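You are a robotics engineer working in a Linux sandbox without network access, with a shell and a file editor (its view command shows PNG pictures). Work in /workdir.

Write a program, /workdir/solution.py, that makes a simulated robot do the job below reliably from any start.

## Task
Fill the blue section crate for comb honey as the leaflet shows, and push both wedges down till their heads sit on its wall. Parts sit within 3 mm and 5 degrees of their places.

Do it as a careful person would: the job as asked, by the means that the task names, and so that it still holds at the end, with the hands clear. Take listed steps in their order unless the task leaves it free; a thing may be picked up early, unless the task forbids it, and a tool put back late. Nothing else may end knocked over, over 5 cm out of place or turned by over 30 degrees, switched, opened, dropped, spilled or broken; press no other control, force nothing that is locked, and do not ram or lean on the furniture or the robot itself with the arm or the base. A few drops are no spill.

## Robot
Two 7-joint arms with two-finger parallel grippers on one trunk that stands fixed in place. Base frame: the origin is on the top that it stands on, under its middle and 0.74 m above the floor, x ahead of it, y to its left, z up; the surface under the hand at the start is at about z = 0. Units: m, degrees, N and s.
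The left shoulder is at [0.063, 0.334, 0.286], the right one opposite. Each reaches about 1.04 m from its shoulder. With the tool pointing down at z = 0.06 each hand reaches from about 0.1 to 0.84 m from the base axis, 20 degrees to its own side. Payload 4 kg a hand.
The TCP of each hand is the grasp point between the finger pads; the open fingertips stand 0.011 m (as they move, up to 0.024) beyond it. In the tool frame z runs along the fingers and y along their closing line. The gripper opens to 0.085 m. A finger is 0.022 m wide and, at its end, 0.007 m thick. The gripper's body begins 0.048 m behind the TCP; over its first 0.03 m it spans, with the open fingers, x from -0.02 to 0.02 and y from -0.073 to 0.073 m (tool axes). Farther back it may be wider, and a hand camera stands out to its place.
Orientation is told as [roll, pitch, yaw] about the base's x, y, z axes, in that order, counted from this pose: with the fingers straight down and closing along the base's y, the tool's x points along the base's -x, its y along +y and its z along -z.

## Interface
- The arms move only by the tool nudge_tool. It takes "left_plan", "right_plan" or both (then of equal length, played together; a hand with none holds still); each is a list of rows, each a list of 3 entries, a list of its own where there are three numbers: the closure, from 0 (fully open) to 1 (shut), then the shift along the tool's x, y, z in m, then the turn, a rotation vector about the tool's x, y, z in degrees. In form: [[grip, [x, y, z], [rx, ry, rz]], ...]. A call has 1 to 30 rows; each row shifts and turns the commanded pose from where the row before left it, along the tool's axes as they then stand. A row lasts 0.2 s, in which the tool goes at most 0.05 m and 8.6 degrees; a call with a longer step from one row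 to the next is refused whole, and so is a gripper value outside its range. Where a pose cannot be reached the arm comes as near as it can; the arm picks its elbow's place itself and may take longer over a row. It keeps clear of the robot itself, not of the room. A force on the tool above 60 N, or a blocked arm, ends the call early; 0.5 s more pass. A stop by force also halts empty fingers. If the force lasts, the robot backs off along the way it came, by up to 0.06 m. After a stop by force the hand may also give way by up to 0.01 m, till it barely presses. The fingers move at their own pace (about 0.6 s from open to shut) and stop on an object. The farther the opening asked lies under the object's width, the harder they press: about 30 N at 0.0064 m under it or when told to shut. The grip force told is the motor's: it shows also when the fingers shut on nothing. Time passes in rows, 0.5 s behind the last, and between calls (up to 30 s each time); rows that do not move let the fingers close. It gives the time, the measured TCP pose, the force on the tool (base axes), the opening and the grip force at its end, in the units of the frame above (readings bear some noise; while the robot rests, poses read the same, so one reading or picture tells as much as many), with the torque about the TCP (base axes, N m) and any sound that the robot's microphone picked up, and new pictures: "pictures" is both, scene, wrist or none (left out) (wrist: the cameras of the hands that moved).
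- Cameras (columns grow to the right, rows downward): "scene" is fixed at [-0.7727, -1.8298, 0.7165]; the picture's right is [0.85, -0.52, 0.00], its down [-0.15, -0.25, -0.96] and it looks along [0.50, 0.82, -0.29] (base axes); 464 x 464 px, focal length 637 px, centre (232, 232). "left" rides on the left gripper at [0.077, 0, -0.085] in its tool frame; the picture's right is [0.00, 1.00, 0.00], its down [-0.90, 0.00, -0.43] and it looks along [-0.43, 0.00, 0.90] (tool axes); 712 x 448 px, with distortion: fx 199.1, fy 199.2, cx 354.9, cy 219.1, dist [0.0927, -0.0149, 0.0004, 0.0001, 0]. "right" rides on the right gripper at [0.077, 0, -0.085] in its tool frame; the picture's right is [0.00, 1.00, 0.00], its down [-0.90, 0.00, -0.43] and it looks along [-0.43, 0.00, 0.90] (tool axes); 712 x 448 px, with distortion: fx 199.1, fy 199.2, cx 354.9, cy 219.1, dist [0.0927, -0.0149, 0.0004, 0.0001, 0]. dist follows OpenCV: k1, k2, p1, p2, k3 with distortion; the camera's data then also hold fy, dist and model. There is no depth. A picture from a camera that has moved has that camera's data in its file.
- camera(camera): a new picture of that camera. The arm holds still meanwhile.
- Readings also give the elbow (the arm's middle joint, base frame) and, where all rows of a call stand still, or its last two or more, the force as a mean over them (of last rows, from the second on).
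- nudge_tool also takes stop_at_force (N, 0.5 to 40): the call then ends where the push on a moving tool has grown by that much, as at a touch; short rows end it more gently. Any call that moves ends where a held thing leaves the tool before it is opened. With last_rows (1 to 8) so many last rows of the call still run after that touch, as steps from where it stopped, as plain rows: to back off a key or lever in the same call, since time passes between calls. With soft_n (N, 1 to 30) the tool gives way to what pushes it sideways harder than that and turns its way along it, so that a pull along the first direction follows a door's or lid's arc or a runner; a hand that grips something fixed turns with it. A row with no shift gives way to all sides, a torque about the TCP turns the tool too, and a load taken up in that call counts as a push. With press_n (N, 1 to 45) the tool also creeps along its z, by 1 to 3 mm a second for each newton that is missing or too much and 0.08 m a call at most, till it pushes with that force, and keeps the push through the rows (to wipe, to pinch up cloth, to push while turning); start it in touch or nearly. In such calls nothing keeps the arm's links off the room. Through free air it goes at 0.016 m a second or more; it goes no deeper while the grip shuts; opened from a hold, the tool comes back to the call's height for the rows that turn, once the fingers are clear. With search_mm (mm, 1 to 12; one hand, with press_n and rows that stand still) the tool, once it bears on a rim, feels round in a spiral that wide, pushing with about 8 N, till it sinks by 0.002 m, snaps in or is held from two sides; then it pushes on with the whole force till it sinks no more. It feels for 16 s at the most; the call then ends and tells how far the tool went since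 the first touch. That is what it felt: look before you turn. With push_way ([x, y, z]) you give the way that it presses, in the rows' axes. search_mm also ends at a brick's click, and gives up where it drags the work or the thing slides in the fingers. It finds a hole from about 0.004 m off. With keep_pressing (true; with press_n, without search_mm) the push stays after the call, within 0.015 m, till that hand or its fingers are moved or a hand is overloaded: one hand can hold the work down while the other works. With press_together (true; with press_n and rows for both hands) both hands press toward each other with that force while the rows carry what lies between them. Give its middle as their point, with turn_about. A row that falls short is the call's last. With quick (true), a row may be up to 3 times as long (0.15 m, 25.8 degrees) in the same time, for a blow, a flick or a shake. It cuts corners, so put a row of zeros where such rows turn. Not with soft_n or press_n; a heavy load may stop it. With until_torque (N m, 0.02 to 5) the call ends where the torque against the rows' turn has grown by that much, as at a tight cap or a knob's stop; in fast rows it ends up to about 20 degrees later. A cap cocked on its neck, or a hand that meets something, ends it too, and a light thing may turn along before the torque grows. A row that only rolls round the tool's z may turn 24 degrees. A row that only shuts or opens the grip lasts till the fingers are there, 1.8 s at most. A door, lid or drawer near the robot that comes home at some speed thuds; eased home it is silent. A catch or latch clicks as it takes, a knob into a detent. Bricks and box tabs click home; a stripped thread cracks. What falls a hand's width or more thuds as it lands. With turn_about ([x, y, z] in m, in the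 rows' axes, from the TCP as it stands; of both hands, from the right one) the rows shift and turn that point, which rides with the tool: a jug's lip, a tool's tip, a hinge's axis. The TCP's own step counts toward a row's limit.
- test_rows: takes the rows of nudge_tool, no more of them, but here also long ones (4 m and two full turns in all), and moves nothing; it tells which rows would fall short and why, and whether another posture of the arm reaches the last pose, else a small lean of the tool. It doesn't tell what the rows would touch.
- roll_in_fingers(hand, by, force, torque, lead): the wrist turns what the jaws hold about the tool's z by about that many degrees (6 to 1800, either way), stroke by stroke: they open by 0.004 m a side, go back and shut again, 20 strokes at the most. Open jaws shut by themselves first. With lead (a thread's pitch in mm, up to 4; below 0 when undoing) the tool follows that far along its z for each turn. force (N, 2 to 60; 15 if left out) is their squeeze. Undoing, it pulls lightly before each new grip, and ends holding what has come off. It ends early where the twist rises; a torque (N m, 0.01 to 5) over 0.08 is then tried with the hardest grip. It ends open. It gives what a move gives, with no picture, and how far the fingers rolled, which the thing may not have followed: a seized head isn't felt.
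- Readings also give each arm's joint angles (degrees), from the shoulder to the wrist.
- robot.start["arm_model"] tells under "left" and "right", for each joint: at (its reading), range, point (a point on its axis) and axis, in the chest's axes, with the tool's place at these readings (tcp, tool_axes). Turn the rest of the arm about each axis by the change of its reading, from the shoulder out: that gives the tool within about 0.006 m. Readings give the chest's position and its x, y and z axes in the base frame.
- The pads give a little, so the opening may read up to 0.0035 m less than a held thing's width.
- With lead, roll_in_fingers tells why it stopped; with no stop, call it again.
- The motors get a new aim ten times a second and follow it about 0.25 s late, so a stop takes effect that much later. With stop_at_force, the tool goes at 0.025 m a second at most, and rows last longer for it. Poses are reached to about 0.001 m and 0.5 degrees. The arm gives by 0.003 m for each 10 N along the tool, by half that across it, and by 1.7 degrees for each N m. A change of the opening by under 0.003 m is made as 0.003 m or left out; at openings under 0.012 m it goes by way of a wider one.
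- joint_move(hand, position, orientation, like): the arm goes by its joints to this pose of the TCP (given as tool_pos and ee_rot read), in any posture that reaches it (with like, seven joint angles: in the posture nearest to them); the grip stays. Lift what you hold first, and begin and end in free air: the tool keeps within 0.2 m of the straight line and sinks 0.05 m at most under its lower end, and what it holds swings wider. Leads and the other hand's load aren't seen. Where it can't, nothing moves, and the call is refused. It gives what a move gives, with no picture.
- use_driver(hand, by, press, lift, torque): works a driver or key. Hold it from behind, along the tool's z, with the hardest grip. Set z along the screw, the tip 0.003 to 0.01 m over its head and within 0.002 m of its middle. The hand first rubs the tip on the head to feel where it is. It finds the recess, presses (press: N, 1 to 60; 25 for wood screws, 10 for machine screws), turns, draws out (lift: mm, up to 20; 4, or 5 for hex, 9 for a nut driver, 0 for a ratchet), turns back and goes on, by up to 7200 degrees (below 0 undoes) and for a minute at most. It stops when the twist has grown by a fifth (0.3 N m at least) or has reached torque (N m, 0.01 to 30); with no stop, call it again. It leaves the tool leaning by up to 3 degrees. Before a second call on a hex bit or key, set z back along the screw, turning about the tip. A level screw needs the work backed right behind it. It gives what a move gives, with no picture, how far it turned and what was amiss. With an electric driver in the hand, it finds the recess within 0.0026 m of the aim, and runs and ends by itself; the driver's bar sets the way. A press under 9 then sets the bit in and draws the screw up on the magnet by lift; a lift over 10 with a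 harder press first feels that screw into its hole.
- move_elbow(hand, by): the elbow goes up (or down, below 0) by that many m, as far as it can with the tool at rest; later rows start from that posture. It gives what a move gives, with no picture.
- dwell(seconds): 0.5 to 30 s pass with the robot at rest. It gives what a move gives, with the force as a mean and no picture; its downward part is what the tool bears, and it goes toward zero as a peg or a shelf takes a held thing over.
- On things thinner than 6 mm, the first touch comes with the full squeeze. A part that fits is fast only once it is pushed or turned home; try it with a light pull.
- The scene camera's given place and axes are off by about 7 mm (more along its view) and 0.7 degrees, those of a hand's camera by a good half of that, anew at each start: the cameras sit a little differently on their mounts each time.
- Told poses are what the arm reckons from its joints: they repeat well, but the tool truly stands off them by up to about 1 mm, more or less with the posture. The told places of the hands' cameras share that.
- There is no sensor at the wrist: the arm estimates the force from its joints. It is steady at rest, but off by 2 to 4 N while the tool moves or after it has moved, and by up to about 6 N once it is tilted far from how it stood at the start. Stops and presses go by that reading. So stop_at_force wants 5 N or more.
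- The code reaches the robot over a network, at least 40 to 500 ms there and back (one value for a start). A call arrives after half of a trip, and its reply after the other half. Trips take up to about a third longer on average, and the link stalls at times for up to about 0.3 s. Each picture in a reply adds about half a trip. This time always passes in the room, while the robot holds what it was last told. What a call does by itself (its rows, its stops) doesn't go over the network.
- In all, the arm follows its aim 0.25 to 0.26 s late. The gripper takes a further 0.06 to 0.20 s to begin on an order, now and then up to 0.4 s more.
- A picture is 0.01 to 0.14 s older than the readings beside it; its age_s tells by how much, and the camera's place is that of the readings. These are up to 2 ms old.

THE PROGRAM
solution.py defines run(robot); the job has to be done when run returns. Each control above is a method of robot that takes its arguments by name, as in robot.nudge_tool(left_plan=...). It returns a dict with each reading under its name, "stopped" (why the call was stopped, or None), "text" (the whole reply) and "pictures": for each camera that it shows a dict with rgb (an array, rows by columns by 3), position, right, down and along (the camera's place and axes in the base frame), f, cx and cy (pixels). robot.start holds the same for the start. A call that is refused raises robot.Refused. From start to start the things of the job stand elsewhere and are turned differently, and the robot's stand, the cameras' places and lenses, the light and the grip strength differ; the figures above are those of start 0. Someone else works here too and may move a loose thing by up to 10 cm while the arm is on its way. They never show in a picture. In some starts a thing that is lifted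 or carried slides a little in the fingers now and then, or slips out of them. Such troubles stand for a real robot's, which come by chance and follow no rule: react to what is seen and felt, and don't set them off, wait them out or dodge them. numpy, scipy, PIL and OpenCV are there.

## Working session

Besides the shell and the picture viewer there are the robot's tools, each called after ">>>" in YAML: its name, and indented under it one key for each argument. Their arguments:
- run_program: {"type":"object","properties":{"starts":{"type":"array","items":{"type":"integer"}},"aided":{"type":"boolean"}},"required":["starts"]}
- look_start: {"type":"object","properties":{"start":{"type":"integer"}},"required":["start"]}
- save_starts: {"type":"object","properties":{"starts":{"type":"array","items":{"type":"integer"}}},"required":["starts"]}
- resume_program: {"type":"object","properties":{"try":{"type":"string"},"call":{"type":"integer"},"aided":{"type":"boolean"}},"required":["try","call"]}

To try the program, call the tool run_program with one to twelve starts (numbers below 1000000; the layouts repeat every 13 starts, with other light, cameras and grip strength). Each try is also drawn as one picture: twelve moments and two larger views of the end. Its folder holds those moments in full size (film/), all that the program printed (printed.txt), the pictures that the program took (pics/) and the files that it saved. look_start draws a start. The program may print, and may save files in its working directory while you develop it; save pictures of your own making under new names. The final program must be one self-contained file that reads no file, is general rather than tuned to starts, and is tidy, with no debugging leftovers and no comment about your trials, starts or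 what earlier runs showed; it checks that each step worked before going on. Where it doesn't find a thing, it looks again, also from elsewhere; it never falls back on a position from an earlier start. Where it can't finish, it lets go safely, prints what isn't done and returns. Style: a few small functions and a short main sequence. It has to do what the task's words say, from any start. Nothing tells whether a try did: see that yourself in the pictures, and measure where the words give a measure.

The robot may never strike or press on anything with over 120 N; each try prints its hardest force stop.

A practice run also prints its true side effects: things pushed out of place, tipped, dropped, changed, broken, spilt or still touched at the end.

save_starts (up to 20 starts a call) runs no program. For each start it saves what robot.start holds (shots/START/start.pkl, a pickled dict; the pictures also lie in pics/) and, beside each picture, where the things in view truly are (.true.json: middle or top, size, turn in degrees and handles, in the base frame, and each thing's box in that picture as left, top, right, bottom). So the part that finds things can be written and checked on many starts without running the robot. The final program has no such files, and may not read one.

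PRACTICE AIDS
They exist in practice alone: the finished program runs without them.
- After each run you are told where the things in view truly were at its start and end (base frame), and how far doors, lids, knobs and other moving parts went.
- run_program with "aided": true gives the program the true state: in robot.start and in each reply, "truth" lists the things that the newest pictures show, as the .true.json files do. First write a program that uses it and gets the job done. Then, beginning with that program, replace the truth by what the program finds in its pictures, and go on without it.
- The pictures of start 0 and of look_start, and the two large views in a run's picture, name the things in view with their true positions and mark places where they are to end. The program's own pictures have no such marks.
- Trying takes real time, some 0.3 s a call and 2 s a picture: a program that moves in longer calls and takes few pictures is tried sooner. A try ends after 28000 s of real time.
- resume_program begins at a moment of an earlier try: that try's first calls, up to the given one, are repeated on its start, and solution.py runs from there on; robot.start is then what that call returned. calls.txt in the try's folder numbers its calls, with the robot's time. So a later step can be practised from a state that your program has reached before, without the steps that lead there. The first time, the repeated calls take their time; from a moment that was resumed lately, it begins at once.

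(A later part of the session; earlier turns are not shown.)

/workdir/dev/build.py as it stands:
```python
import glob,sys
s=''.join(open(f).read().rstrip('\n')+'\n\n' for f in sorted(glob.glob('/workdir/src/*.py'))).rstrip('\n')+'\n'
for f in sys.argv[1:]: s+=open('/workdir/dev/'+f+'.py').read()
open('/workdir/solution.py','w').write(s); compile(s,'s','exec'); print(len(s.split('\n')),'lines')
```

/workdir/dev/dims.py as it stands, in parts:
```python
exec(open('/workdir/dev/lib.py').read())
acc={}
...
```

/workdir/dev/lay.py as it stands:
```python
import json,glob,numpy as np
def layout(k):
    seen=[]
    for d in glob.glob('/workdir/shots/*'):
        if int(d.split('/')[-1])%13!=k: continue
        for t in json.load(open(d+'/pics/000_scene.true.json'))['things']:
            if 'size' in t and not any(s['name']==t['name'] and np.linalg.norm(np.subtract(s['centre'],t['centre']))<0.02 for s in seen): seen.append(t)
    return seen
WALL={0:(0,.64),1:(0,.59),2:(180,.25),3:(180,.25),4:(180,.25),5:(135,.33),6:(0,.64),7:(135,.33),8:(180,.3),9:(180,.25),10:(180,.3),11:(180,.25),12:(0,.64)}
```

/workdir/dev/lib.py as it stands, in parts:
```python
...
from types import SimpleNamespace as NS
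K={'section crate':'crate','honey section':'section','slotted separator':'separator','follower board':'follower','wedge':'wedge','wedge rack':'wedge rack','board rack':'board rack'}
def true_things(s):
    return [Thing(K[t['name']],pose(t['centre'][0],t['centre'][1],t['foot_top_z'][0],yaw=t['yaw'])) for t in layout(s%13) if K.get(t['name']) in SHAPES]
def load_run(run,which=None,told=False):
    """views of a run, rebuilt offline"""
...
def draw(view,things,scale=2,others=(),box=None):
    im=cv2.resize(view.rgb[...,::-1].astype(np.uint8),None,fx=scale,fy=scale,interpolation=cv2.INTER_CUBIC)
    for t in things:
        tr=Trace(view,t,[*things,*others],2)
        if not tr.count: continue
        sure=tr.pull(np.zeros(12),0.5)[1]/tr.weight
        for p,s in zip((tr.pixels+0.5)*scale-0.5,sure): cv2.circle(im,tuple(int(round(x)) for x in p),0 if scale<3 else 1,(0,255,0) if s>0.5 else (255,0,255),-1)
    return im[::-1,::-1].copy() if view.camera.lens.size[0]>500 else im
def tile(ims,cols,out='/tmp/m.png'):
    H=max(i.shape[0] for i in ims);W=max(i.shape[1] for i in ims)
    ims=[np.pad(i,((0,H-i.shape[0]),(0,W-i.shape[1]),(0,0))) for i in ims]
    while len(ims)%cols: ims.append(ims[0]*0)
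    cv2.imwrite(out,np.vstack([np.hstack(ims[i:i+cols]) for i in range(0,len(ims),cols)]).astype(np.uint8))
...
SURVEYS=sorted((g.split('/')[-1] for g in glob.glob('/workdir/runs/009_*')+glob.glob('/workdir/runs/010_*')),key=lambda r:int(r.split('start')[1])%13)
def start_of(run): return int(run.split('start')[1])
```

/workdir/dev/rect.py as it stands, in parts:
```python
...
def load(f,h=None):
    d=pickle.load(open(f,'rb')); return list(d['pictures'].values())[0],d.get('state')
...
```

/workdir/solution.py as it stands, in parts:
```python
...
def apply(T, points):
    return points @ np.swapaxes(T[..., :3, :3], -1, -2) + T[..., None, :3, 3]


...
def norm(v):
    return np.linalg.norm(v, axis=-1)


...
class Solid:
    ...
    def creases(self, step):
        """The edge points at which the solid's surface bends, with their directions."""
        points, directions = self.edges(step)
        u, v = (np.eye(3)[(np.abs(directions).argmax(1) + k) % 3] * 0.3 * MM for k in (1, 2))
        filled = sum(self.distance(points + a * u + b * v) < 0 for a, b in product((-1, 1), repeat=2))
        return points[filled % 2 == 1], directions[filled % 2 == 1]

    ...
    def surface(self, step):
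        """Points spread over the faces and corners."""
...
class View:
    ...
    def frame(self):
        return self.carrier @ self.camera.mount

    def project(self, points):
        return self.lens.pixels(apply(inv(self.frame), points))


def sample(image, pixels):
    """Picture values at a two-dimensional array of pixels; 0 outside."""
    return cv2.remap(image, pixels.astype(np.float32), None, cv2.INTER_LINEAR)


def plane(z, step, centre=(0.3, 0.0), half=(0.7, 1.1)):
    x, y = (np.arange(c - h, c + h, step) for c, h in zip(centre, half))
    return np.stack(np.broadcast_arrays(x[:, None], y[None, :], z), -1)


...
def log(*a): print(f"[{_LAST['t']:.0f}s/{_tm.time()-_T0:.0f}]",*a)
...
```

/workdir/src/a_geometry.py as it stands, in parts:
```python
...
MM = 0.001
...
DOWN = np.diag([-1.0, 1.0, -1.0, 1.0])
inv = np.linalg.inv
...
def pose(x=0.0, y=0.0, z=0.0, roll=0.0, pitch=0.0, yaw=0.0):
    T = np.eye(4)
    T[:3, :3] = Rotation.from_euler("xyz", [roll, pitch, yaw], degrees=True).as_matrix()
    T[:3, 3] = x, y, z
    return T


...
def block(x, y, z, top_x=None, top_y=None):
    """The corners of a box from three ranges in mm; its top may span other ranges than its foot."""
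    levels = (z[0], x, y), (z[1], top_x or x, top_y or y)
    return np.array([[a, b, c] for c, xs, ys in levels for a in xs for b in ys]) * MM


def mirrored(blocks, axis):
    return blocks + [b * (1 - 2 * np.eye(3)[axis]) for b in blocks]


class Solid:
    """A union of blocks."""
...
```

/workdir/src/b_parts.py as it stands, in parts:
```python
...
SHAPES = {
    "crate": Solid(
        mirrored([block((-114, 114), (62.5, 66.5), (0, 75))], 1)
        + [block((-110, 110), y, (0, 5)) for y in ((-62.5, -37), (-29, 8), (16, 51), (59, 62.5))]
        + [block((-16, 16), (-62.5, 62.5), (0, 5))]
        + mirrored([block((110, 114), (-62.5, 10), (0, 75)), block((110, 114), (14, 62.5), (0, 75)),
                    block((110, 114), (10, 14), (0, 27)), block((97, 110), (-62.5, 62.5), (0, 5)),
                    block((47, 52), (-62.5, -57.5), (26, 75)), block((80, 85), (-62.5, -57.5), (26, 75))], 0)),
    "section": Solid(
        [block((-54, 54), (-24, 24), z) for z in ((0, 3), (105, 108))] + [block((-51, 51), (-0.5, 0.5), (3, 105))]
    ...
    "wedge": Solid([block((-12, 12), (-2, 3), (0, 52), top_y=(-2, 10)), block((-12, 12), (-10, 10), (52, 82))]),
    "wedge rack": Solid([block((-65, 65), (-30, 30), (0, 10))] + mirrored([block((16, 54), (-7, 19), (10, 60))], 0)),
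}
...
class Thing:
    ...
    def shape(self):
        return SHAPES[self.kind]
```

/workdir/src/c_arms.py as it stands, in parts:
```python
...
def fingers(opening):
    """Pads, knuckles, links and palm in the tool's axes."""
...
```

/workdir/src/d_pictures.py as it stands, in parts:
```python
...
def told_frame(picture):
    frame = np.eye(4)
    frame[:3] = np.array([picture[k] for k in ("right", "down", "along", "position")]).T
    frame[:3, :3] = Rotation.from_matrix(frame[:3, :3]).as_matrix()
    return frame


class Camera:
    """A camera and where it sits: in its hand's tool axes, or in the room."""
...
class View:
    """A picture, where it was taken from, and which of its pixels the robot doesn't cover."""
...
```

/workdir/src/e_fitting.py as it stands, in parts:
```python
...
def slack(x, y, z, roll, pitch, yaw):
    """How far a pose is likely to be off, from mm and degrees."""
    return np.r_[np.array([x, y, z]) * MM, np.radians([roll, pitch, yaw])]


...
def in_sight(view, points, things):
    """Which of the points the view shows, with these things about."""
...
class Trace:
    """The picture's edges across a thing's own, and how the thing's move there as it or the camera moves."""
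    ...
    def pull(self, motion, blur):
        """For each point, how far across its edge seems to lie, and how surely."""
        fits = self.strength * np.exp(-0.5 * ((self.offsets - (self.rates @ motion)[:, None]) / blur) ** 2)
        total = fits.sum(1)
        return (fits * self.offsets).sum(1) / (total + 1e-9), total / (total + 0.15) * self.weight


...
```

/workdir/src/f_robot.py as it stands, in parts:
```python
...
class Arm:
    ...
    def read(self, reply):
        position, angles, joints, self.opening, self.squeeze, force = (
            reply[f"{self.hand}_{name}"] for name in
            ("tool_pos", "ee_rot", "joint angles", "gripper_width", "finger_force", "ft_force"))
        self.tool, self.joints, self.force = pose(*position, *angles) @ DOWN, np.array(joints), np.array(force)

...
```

View /tmp/m.png

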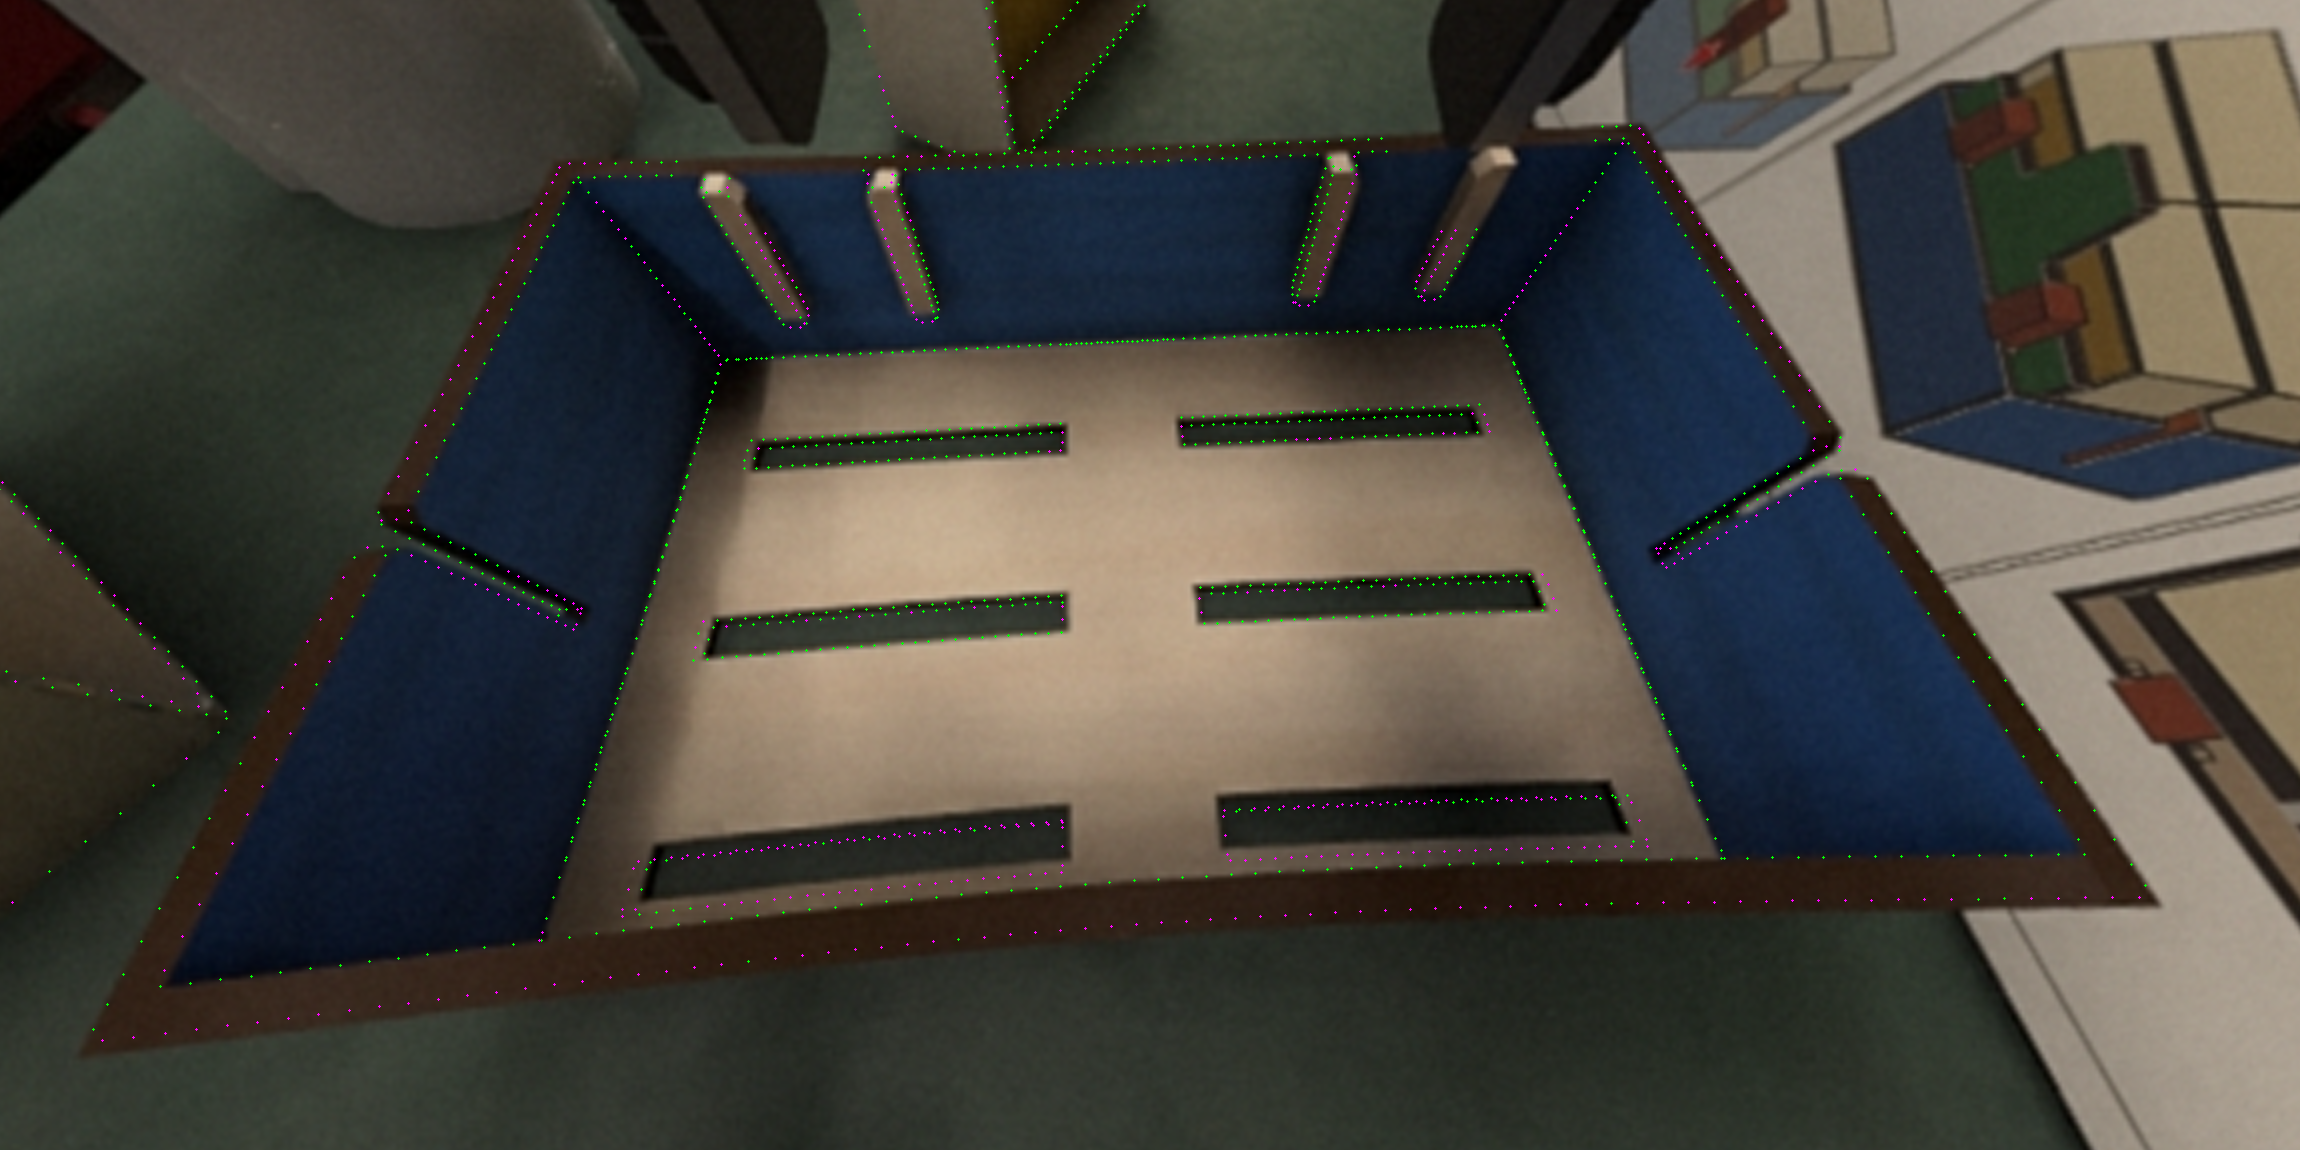

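```bash
cd /workdir && cat > dev/crate_fit.py <<'E'
__name__='x'
exec(open('/workdir/dev/dims.py').read())
st=pickle.load(open('/workdir/shots/0/start.pkl','rb'))
p0=st['pictures']['left']; NOM=inv(pose(*st['left_tool_pos'],*st['left_ee_rot'])@DOWN)@told_frame(p0)
def old(files,opening=0.085):
    vs=[];cam=None
    for f in files:
        p=list(pickle.load(open(f,'rb'))['pictures'].values())[0]
        cam=cam or Camera(p,told_frame(p)@inv(NOM))
        vs.append(View(cam,p['rgb'],told_frame(p)@inv(NOM),[],fingers(opening)))
    return vs
# every coordinate value is a parameter
P=dict(xi=109.,yb=61.5,yf=-61.5,fl=5.1,a0=-36.5,a1=-28.5,b0=7.2,b1=15.2,c0=48.,c1=56.,s0=15.,s1=94.,l0=9.5,l1=13.2,lz=28.,r0=46.,r1=51.,r2=79.,r3=84.,ry=-56.5,rz=27.)
AX=dict(xi=0,yb=1,yf=1,fl=2,a0=1,a1=1,b0=1,b1=1,c0=1,c1=1,s0=0,s1=0,l0=1,l1=1,lz=2,r0=0,r1=0,r2=0,r3=0,ry=1,rz=2)
def make(P):
    p=NS(**P)
    return Solid([block((-114,114),(p.yb,66.5),(0,75)),block((-114,114),(p.yf,-66.5),(0,75))]
        + [block((-p.xi,p.xi), y, (0, p.fl)) for y in ((p.yf,p.a0),(p.a1,p.b0),(p.b1,p.c0),(p.c1,p.yb))]
        + [block((-p.s0,p.s0), (p.yf,p.yb), (0, p.fl))]
        + mirrored([block((p.xi, 114), (p.yf, p.l0), (0, 75)), block((p.xi, 114), (p.l1, p.yb), (0, 75)),
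                    block((p.xi, 114), (p.l0,p.l1), (0, p.lz)), block((p.s1,p.xi), (p.yf,p.yb), (0, p.fl)),
                    block((p.r0,p.r1), (p.yf,p.ry), (p.rz, 75)), block((p.r2,p.r3), (p.yf,p.ry), (p.rz, 75))], 0))
def adjust(sets,iters=5):
  for it in range(iters):
    SHAPES['crate']=make(P); names=list(P); H=np.eye(len(P))*2.; b=np.zeros(len(P))
    for v,th in sets:
        crate=[t for t in th if t.kind=='crate'][0]
        fit([v],{crate:slack(5,5,3,1,1,2)},th,mount_slack=FIXED,blurs=(2,1))
        tr=Trace(v,crate,th,4); off,sure=tr.pull(np.zeros(12),1.5 if it<2 else 0.7)
        q=tr.points*1000; J=np.zeros((tr.count,len(P)))
        for j,n in enumerate(names):
            a=AX[n]; sg=np.sign(q[:,0]) if a==0 else 1
            J[:,j]=(np.abs(q[:,a]*sg-P[n])<1e-6)*(np.abs(tr.directions[:,a])<0.5)*tr.rates[:,a]*MM*sg
        A=tr.rates[:,:6]; W=sure[:,None]
        Kk=np.linalg.solve((A*W).T@A,(A*W).T); J=J-A@(Kk@J); r=off-A@(Kk@off)
        H+=(J*W).T@J; b+=(J*W).T@r
    d=np.linalg.solve(H,b)
    for n,x in zip(names,d): P[n]+=x
  print({n:round(float(x),2) for n,x in P.items()})
E
cat > /tmp/t.py <<'E'
exec(open('/workdir/dev/crate_fit.py').read())
SHAPES['crate']=make(P)
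vs=old(['runs/003_start12/%s.pkl'%n for n in 'c0 c1 c2'.split()]); th=true_things(12)
fit(vs,{t:STANDING for t in th},mount_slack=RAW_MOUNT,blurs=(6,4,2,1.2,0.8))
adjust([(v,th) for v in vs],8)
fit(vs[1:2],{th[0]:STANDING},th); cv2.imwrite('/tmp/m.png',draw(vs[1],th,4)[600:1750,300:2600])
E
python /tmp/t.py
```

```text
{'xi': 109.1, 'yb': 61.58, 'yf': -61.54, 'fl': 5.2, 'a0': -36.27, 'a1': -27.39, 'b0': 7.34, 'b1': 15.96, 'c0': 48.09, 'c1': 56.98, 's0': 14.62, 's1': 94.17, 'l0': 9.12, 'l1': 12.63, 'lz': 25.18, 'r0': 45.87, 'r1': 52.35, 'r2': 77.49, 'r3': 84.08, 'ry': -56.55, 'rz': 30.2}
```

View /tmp/m.png

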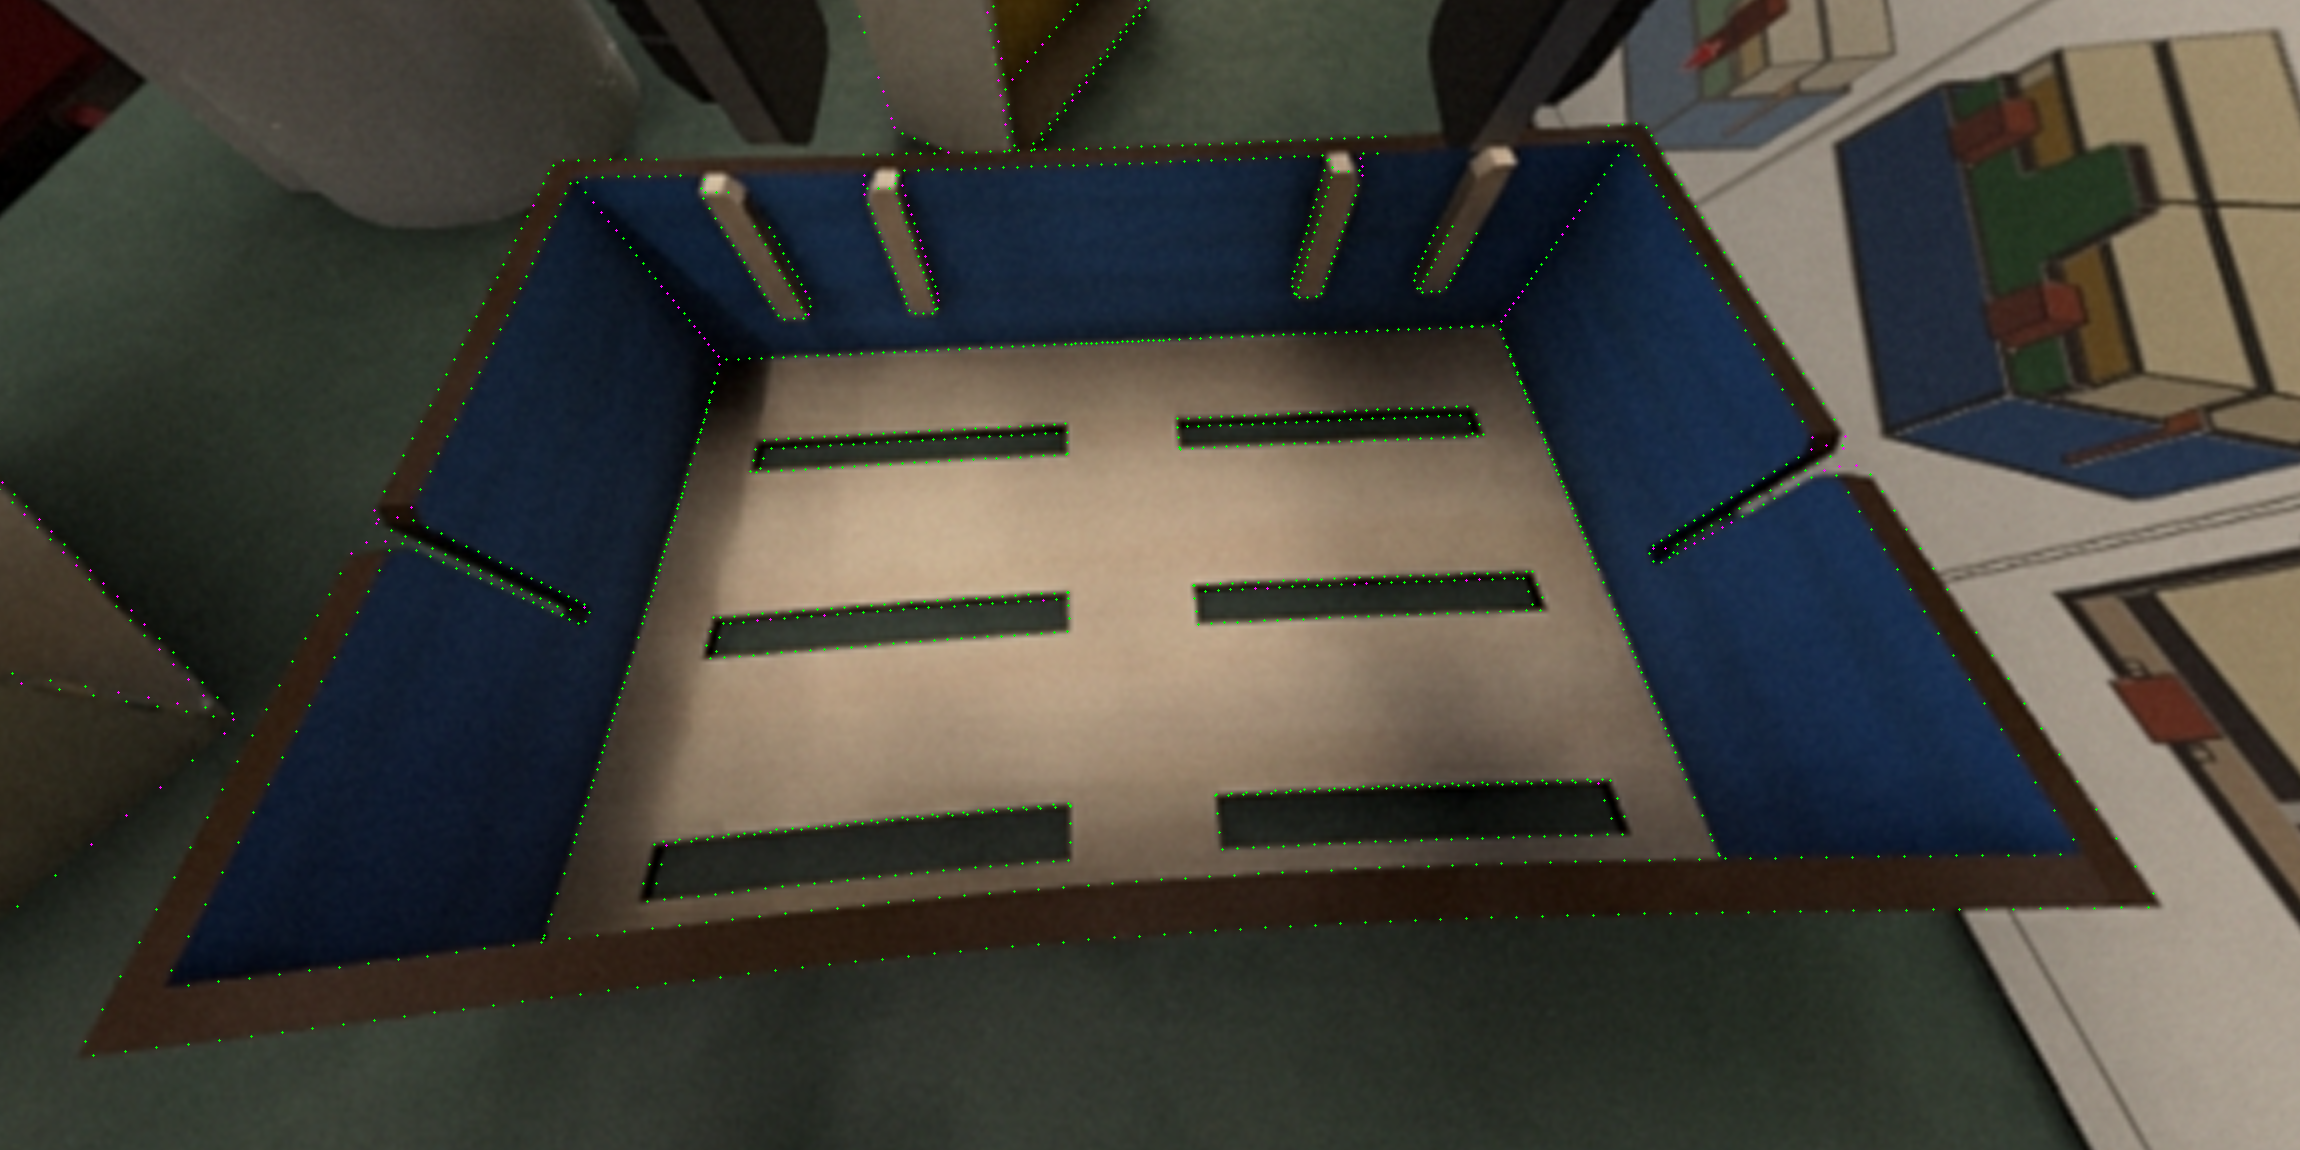

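```bash
cd /workdir && python - <<'E'
s=open('src/b_parts.py').read()
a=s.index('    "crate": Solid('); b=s.index('    "section": Solid(')
s=s[:a]+'''    "crate": Solid(
        mirrored([block((-114, 114), (61.5, 66.5), (0, 75))], 1)
        + [block((-94, 94), y, (0, 5)) for y in ((-61.5, -36.3), (-27.4, 7.3), (16, 48.1), (57, 61.5))]
        + [block((-14.5, 14.5), (-61.5, 61.5), (0, 5))]
        + mirrored([block((109, 114), (-61.5, 9.1), (0, 75)), block((109, 114), (12.8, 61.5), (0, 75)),
                    block((109, 114), (9.1, 12.8), (0, 25)), block((94, 109), (-61.5, 61.5), (0, 5)),
                    block((46, 52), (-61.5, -56.5), (30, 75)), block((78, 84), (-61.5, -56.5), (30, 75))], 0)),
'''+s[b:]
s=s.replace("block((16, 54), (-7, 19), (10, 60))","block((15, 55), (-8, 20), (10, 60))")
open('src/b_parts.py','w').write(s)
E
cat > /tmp/t.py <<'E'
exec(open('/workdir/dev/lib.py').read())
data={}
for run in SURVEYS:
    views=load_run(run,told=True)[1:]; th=true_things(start_of(run))
    fit(views,{t:STANDING for t in th},mount_slack=RAW_MOUNT,blurs=(4,2,1))
    for v in views:
        r,g,b=np.log(cv2.GaussianBlur(v.rgb,(0,0),0.7)+6).transpose(2,0,1); uv=np.dstack([r-g,b-g,np.maximum(np.maximum(r,g),b)])
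        for t in th:
            p=t.shape.surface(0.006); e=t.shape.creases(0.003)[0]
            from scipy.spatial import cKDTree
            p=p[cKDTree(e).query(p)[0]>0.004]
            if t.kind in('separator','follower'): p=p[p[:,2]>0.035]
            w=apply(t.pose,p); ok=in_sight(v,w,th)&(norm(w-v.frame[:3,3])<0.5)
            if not ok.any(): continue
            c=sample(uv,v.project(w[ok])[None])[0]; p=p[ok]
            if t.kind=='section':
                for n,m in (('sec top',p[:,2]>0.1079),('sec side',np.abs(p[:,0])>0.0539),('wax',(np.abs(p[:,1])<0.0006)&(np.abs(p[:,0])<0.05)&(p[:,2]<0.1)&(p[:,2]>0.004))): data.setdefault(n,[]).append(c[m])
            else: data.setdefault(t.kind,[]).append(c)
        g=plane(0,0.01,th[0].pose[:2,3],(0.3,0.3)).reshape(-1,3); w=views[-1].d['wall']; dep=w[2]-g[:,:2]@w[:2]; g=g[(dep>0.3)&(dep<0.68)]
        ok=in_sight(v,g,th)
        if ok.any(): data.setdefault('bench',[]).append(sample(uv,v.project(g[ok])[None])[0])
ims=[]
for n,c in data.items():
    c=np.vstack(c); H=np.histogram2d(c[:,1],c[:,0],[np.linspace(-2,1,150),np.linspace(-1,1.5,125)])[0]
    im=cv2.applyColorMap((np.log1p(H)/np.log1p(H.max())*255).astype(np.uint8)[::-1],cv2.COLORMAP_INFERNO); im=cv2.resize(im,(375,450),interpolation=cv2.INTER_NEAREST)
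    for x in np.arange(-1,1.6,0.5): cv2.line(im,(int((x+1)*150),0),(int((x+1)*150),450),(90,90,90) if x else (200,200,200))
    for y in np.arange(-2,1.1,0.5): cv2.line(im,(0,int((1-y)*150)),(375,int((1-y)*150)),(90,90,90) if y else (200,200,200))
    cv2.putText(im,n,(5,20),0,0.7,(255,255,255),1); ims.append(im)
    print(n,len(c),np.percentile(c,[2,10,50,90,98],axis=0).T.round(2).tolist())
tile(ims,5)
E
python /tmp/t.py
```

```text
crate 119072 [[-0.51, -0.44, -0.17, 0.12, 0.15], [-0.21, -0.16, 0.2, 0.4, 0.45], [3.85, 4.12, 4.63, 5.5, 5.56]]
separator 12395 [[0.34, 0.45, 0.6, 0.67, 0.73], [-1.45, -1.26, -1.01, -0.62, -0.41], [4.0, 4.2, 4.75, 5.16, 5.28]]
follower 23131 [[-0.66, -0.6, -0.44, 0.26, 0.36], [-0.85, -0.79, -0.65, -0.41, -0.29], [3.91, 4.09, 4.4, 4.7, 4.81]]
wedge 6422 [[0.42, 0.51, 0.68, 0.85, 0.96], [-1.01, -0.81, -0.54, -0.43, -0.37], [4.17, 4.32, 4.78, 5.42, 5.56]]
wedge rack 14310 [[0.17, 0.27, 0.36, 0.49, 0.59], [-0.89, -0.7, -0.46, -0.39, -0.31], [4.09, 4.32, 4.82, 5.32, 5.44]]
bench 98955 [[-0.18, -0.15, -0.11, -0.02, 0.34], [-0.45, -0.23, -0.18, -0.14, -0.12], [4.06, 4.37, 4.7, 4.97, 5.15]]
sec top 22399 [[-0.03, -0.02, 0.0, 0.06, 0.09], [-0.21, -0.16, -0.04, 0.0, 0.01], [5.4, 5.43, 5.54, 5.56, 5.56]]
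sec side 19700 [[-0.0, 0.04, 0.09, 0.15, 0.18], [-0.39, -0.32, -0.21, -0.15, -0.09], [4.26, 4.55, 4.97, 5.26, 5.39]]
wax 17490 [[0.14, 0.2, 0.27, 0.33, 0.37], [-1.39, -1.13, -0.88, -0.55, -0.34], [4.16, 4.37, 4.71, 5.1, 5.28]]
```

View /tmp/m.png

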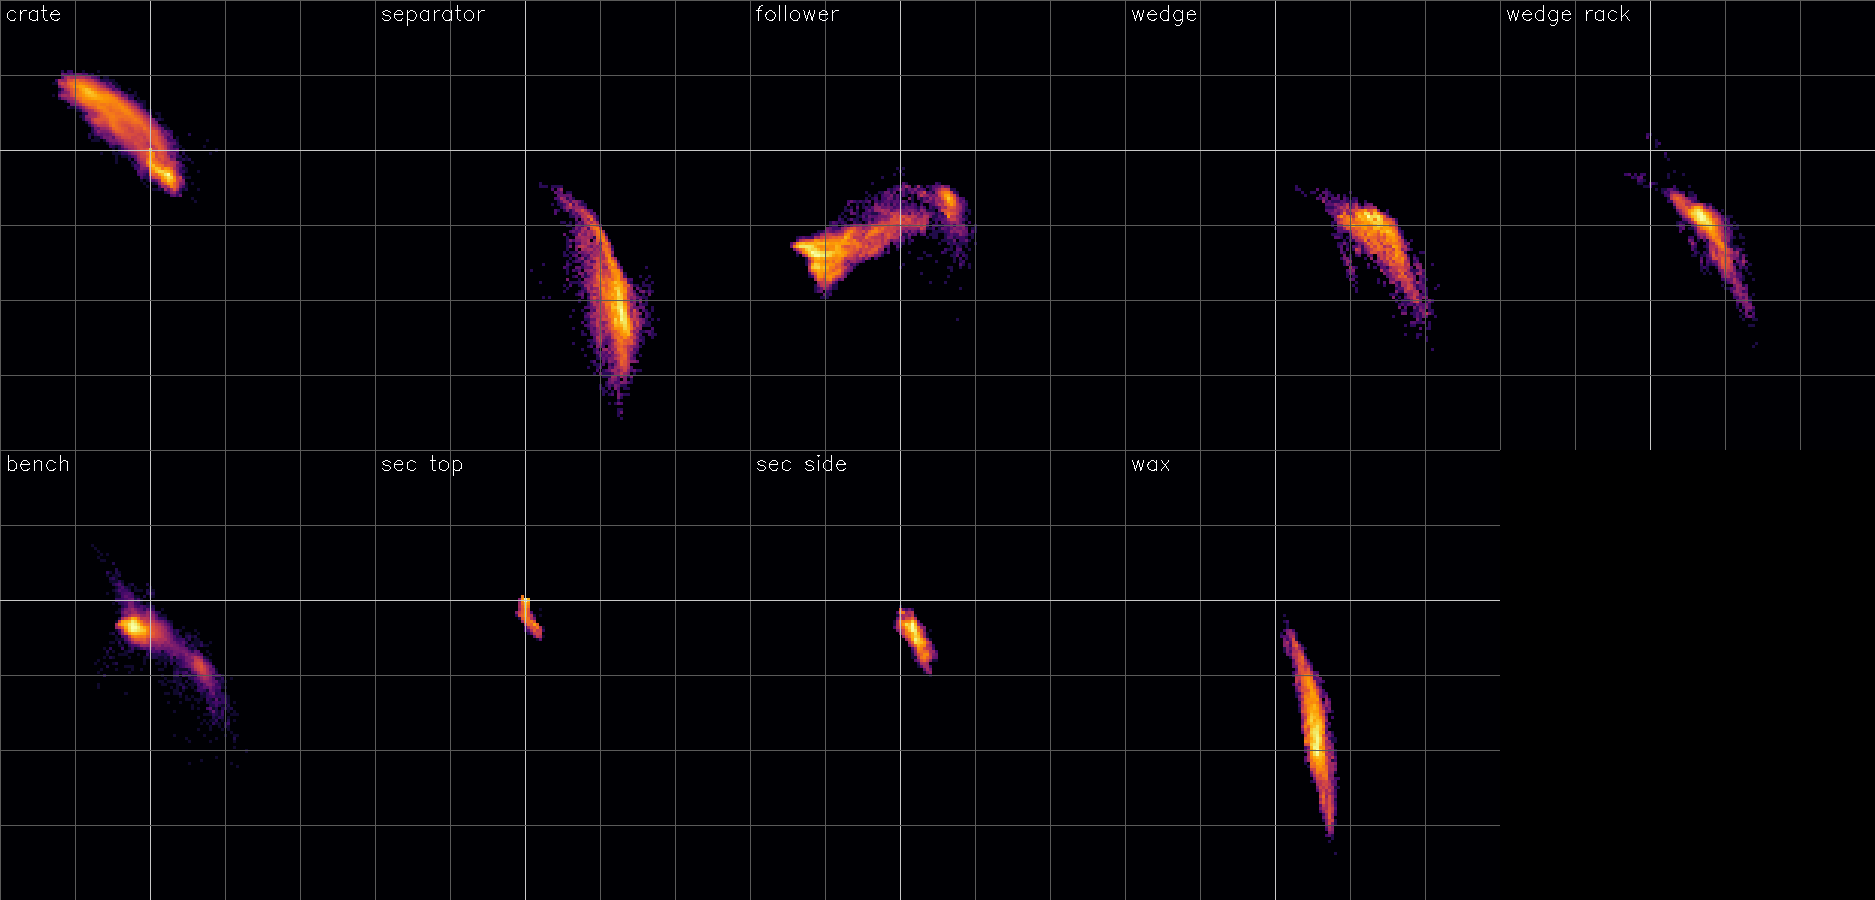

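```bash
cd /workdir; ls; wc -l src/*.py dev/*.py
```

```text
dev
pics
runs
shots
solution.py
src
start0
truth.py
  133 src/a_geometry.py
   31 src/b_parts.py
  135 src/c_arms.py
  110 src/d_pictures.py
   95 src/e_fitting.py
  216 src/f_robot.py
   44 dev/base0.py
    4 dev/build.py
   12 dev/collect.py
   39 dev/crate_fit.py
   26 dev/dims.py
   23 dev/fake.py
   47 dev/feas.py
   37 dev/hooks.py
   22 dev/kin0.py
   36 dev/kin1.py
    9 dev/lay.py
   38 dev/lib.py
   16 dev/mast.py
   18 dev/mont.py
   20 dev/rect.py
    7 dev/t_wall.py
 1118 total
```

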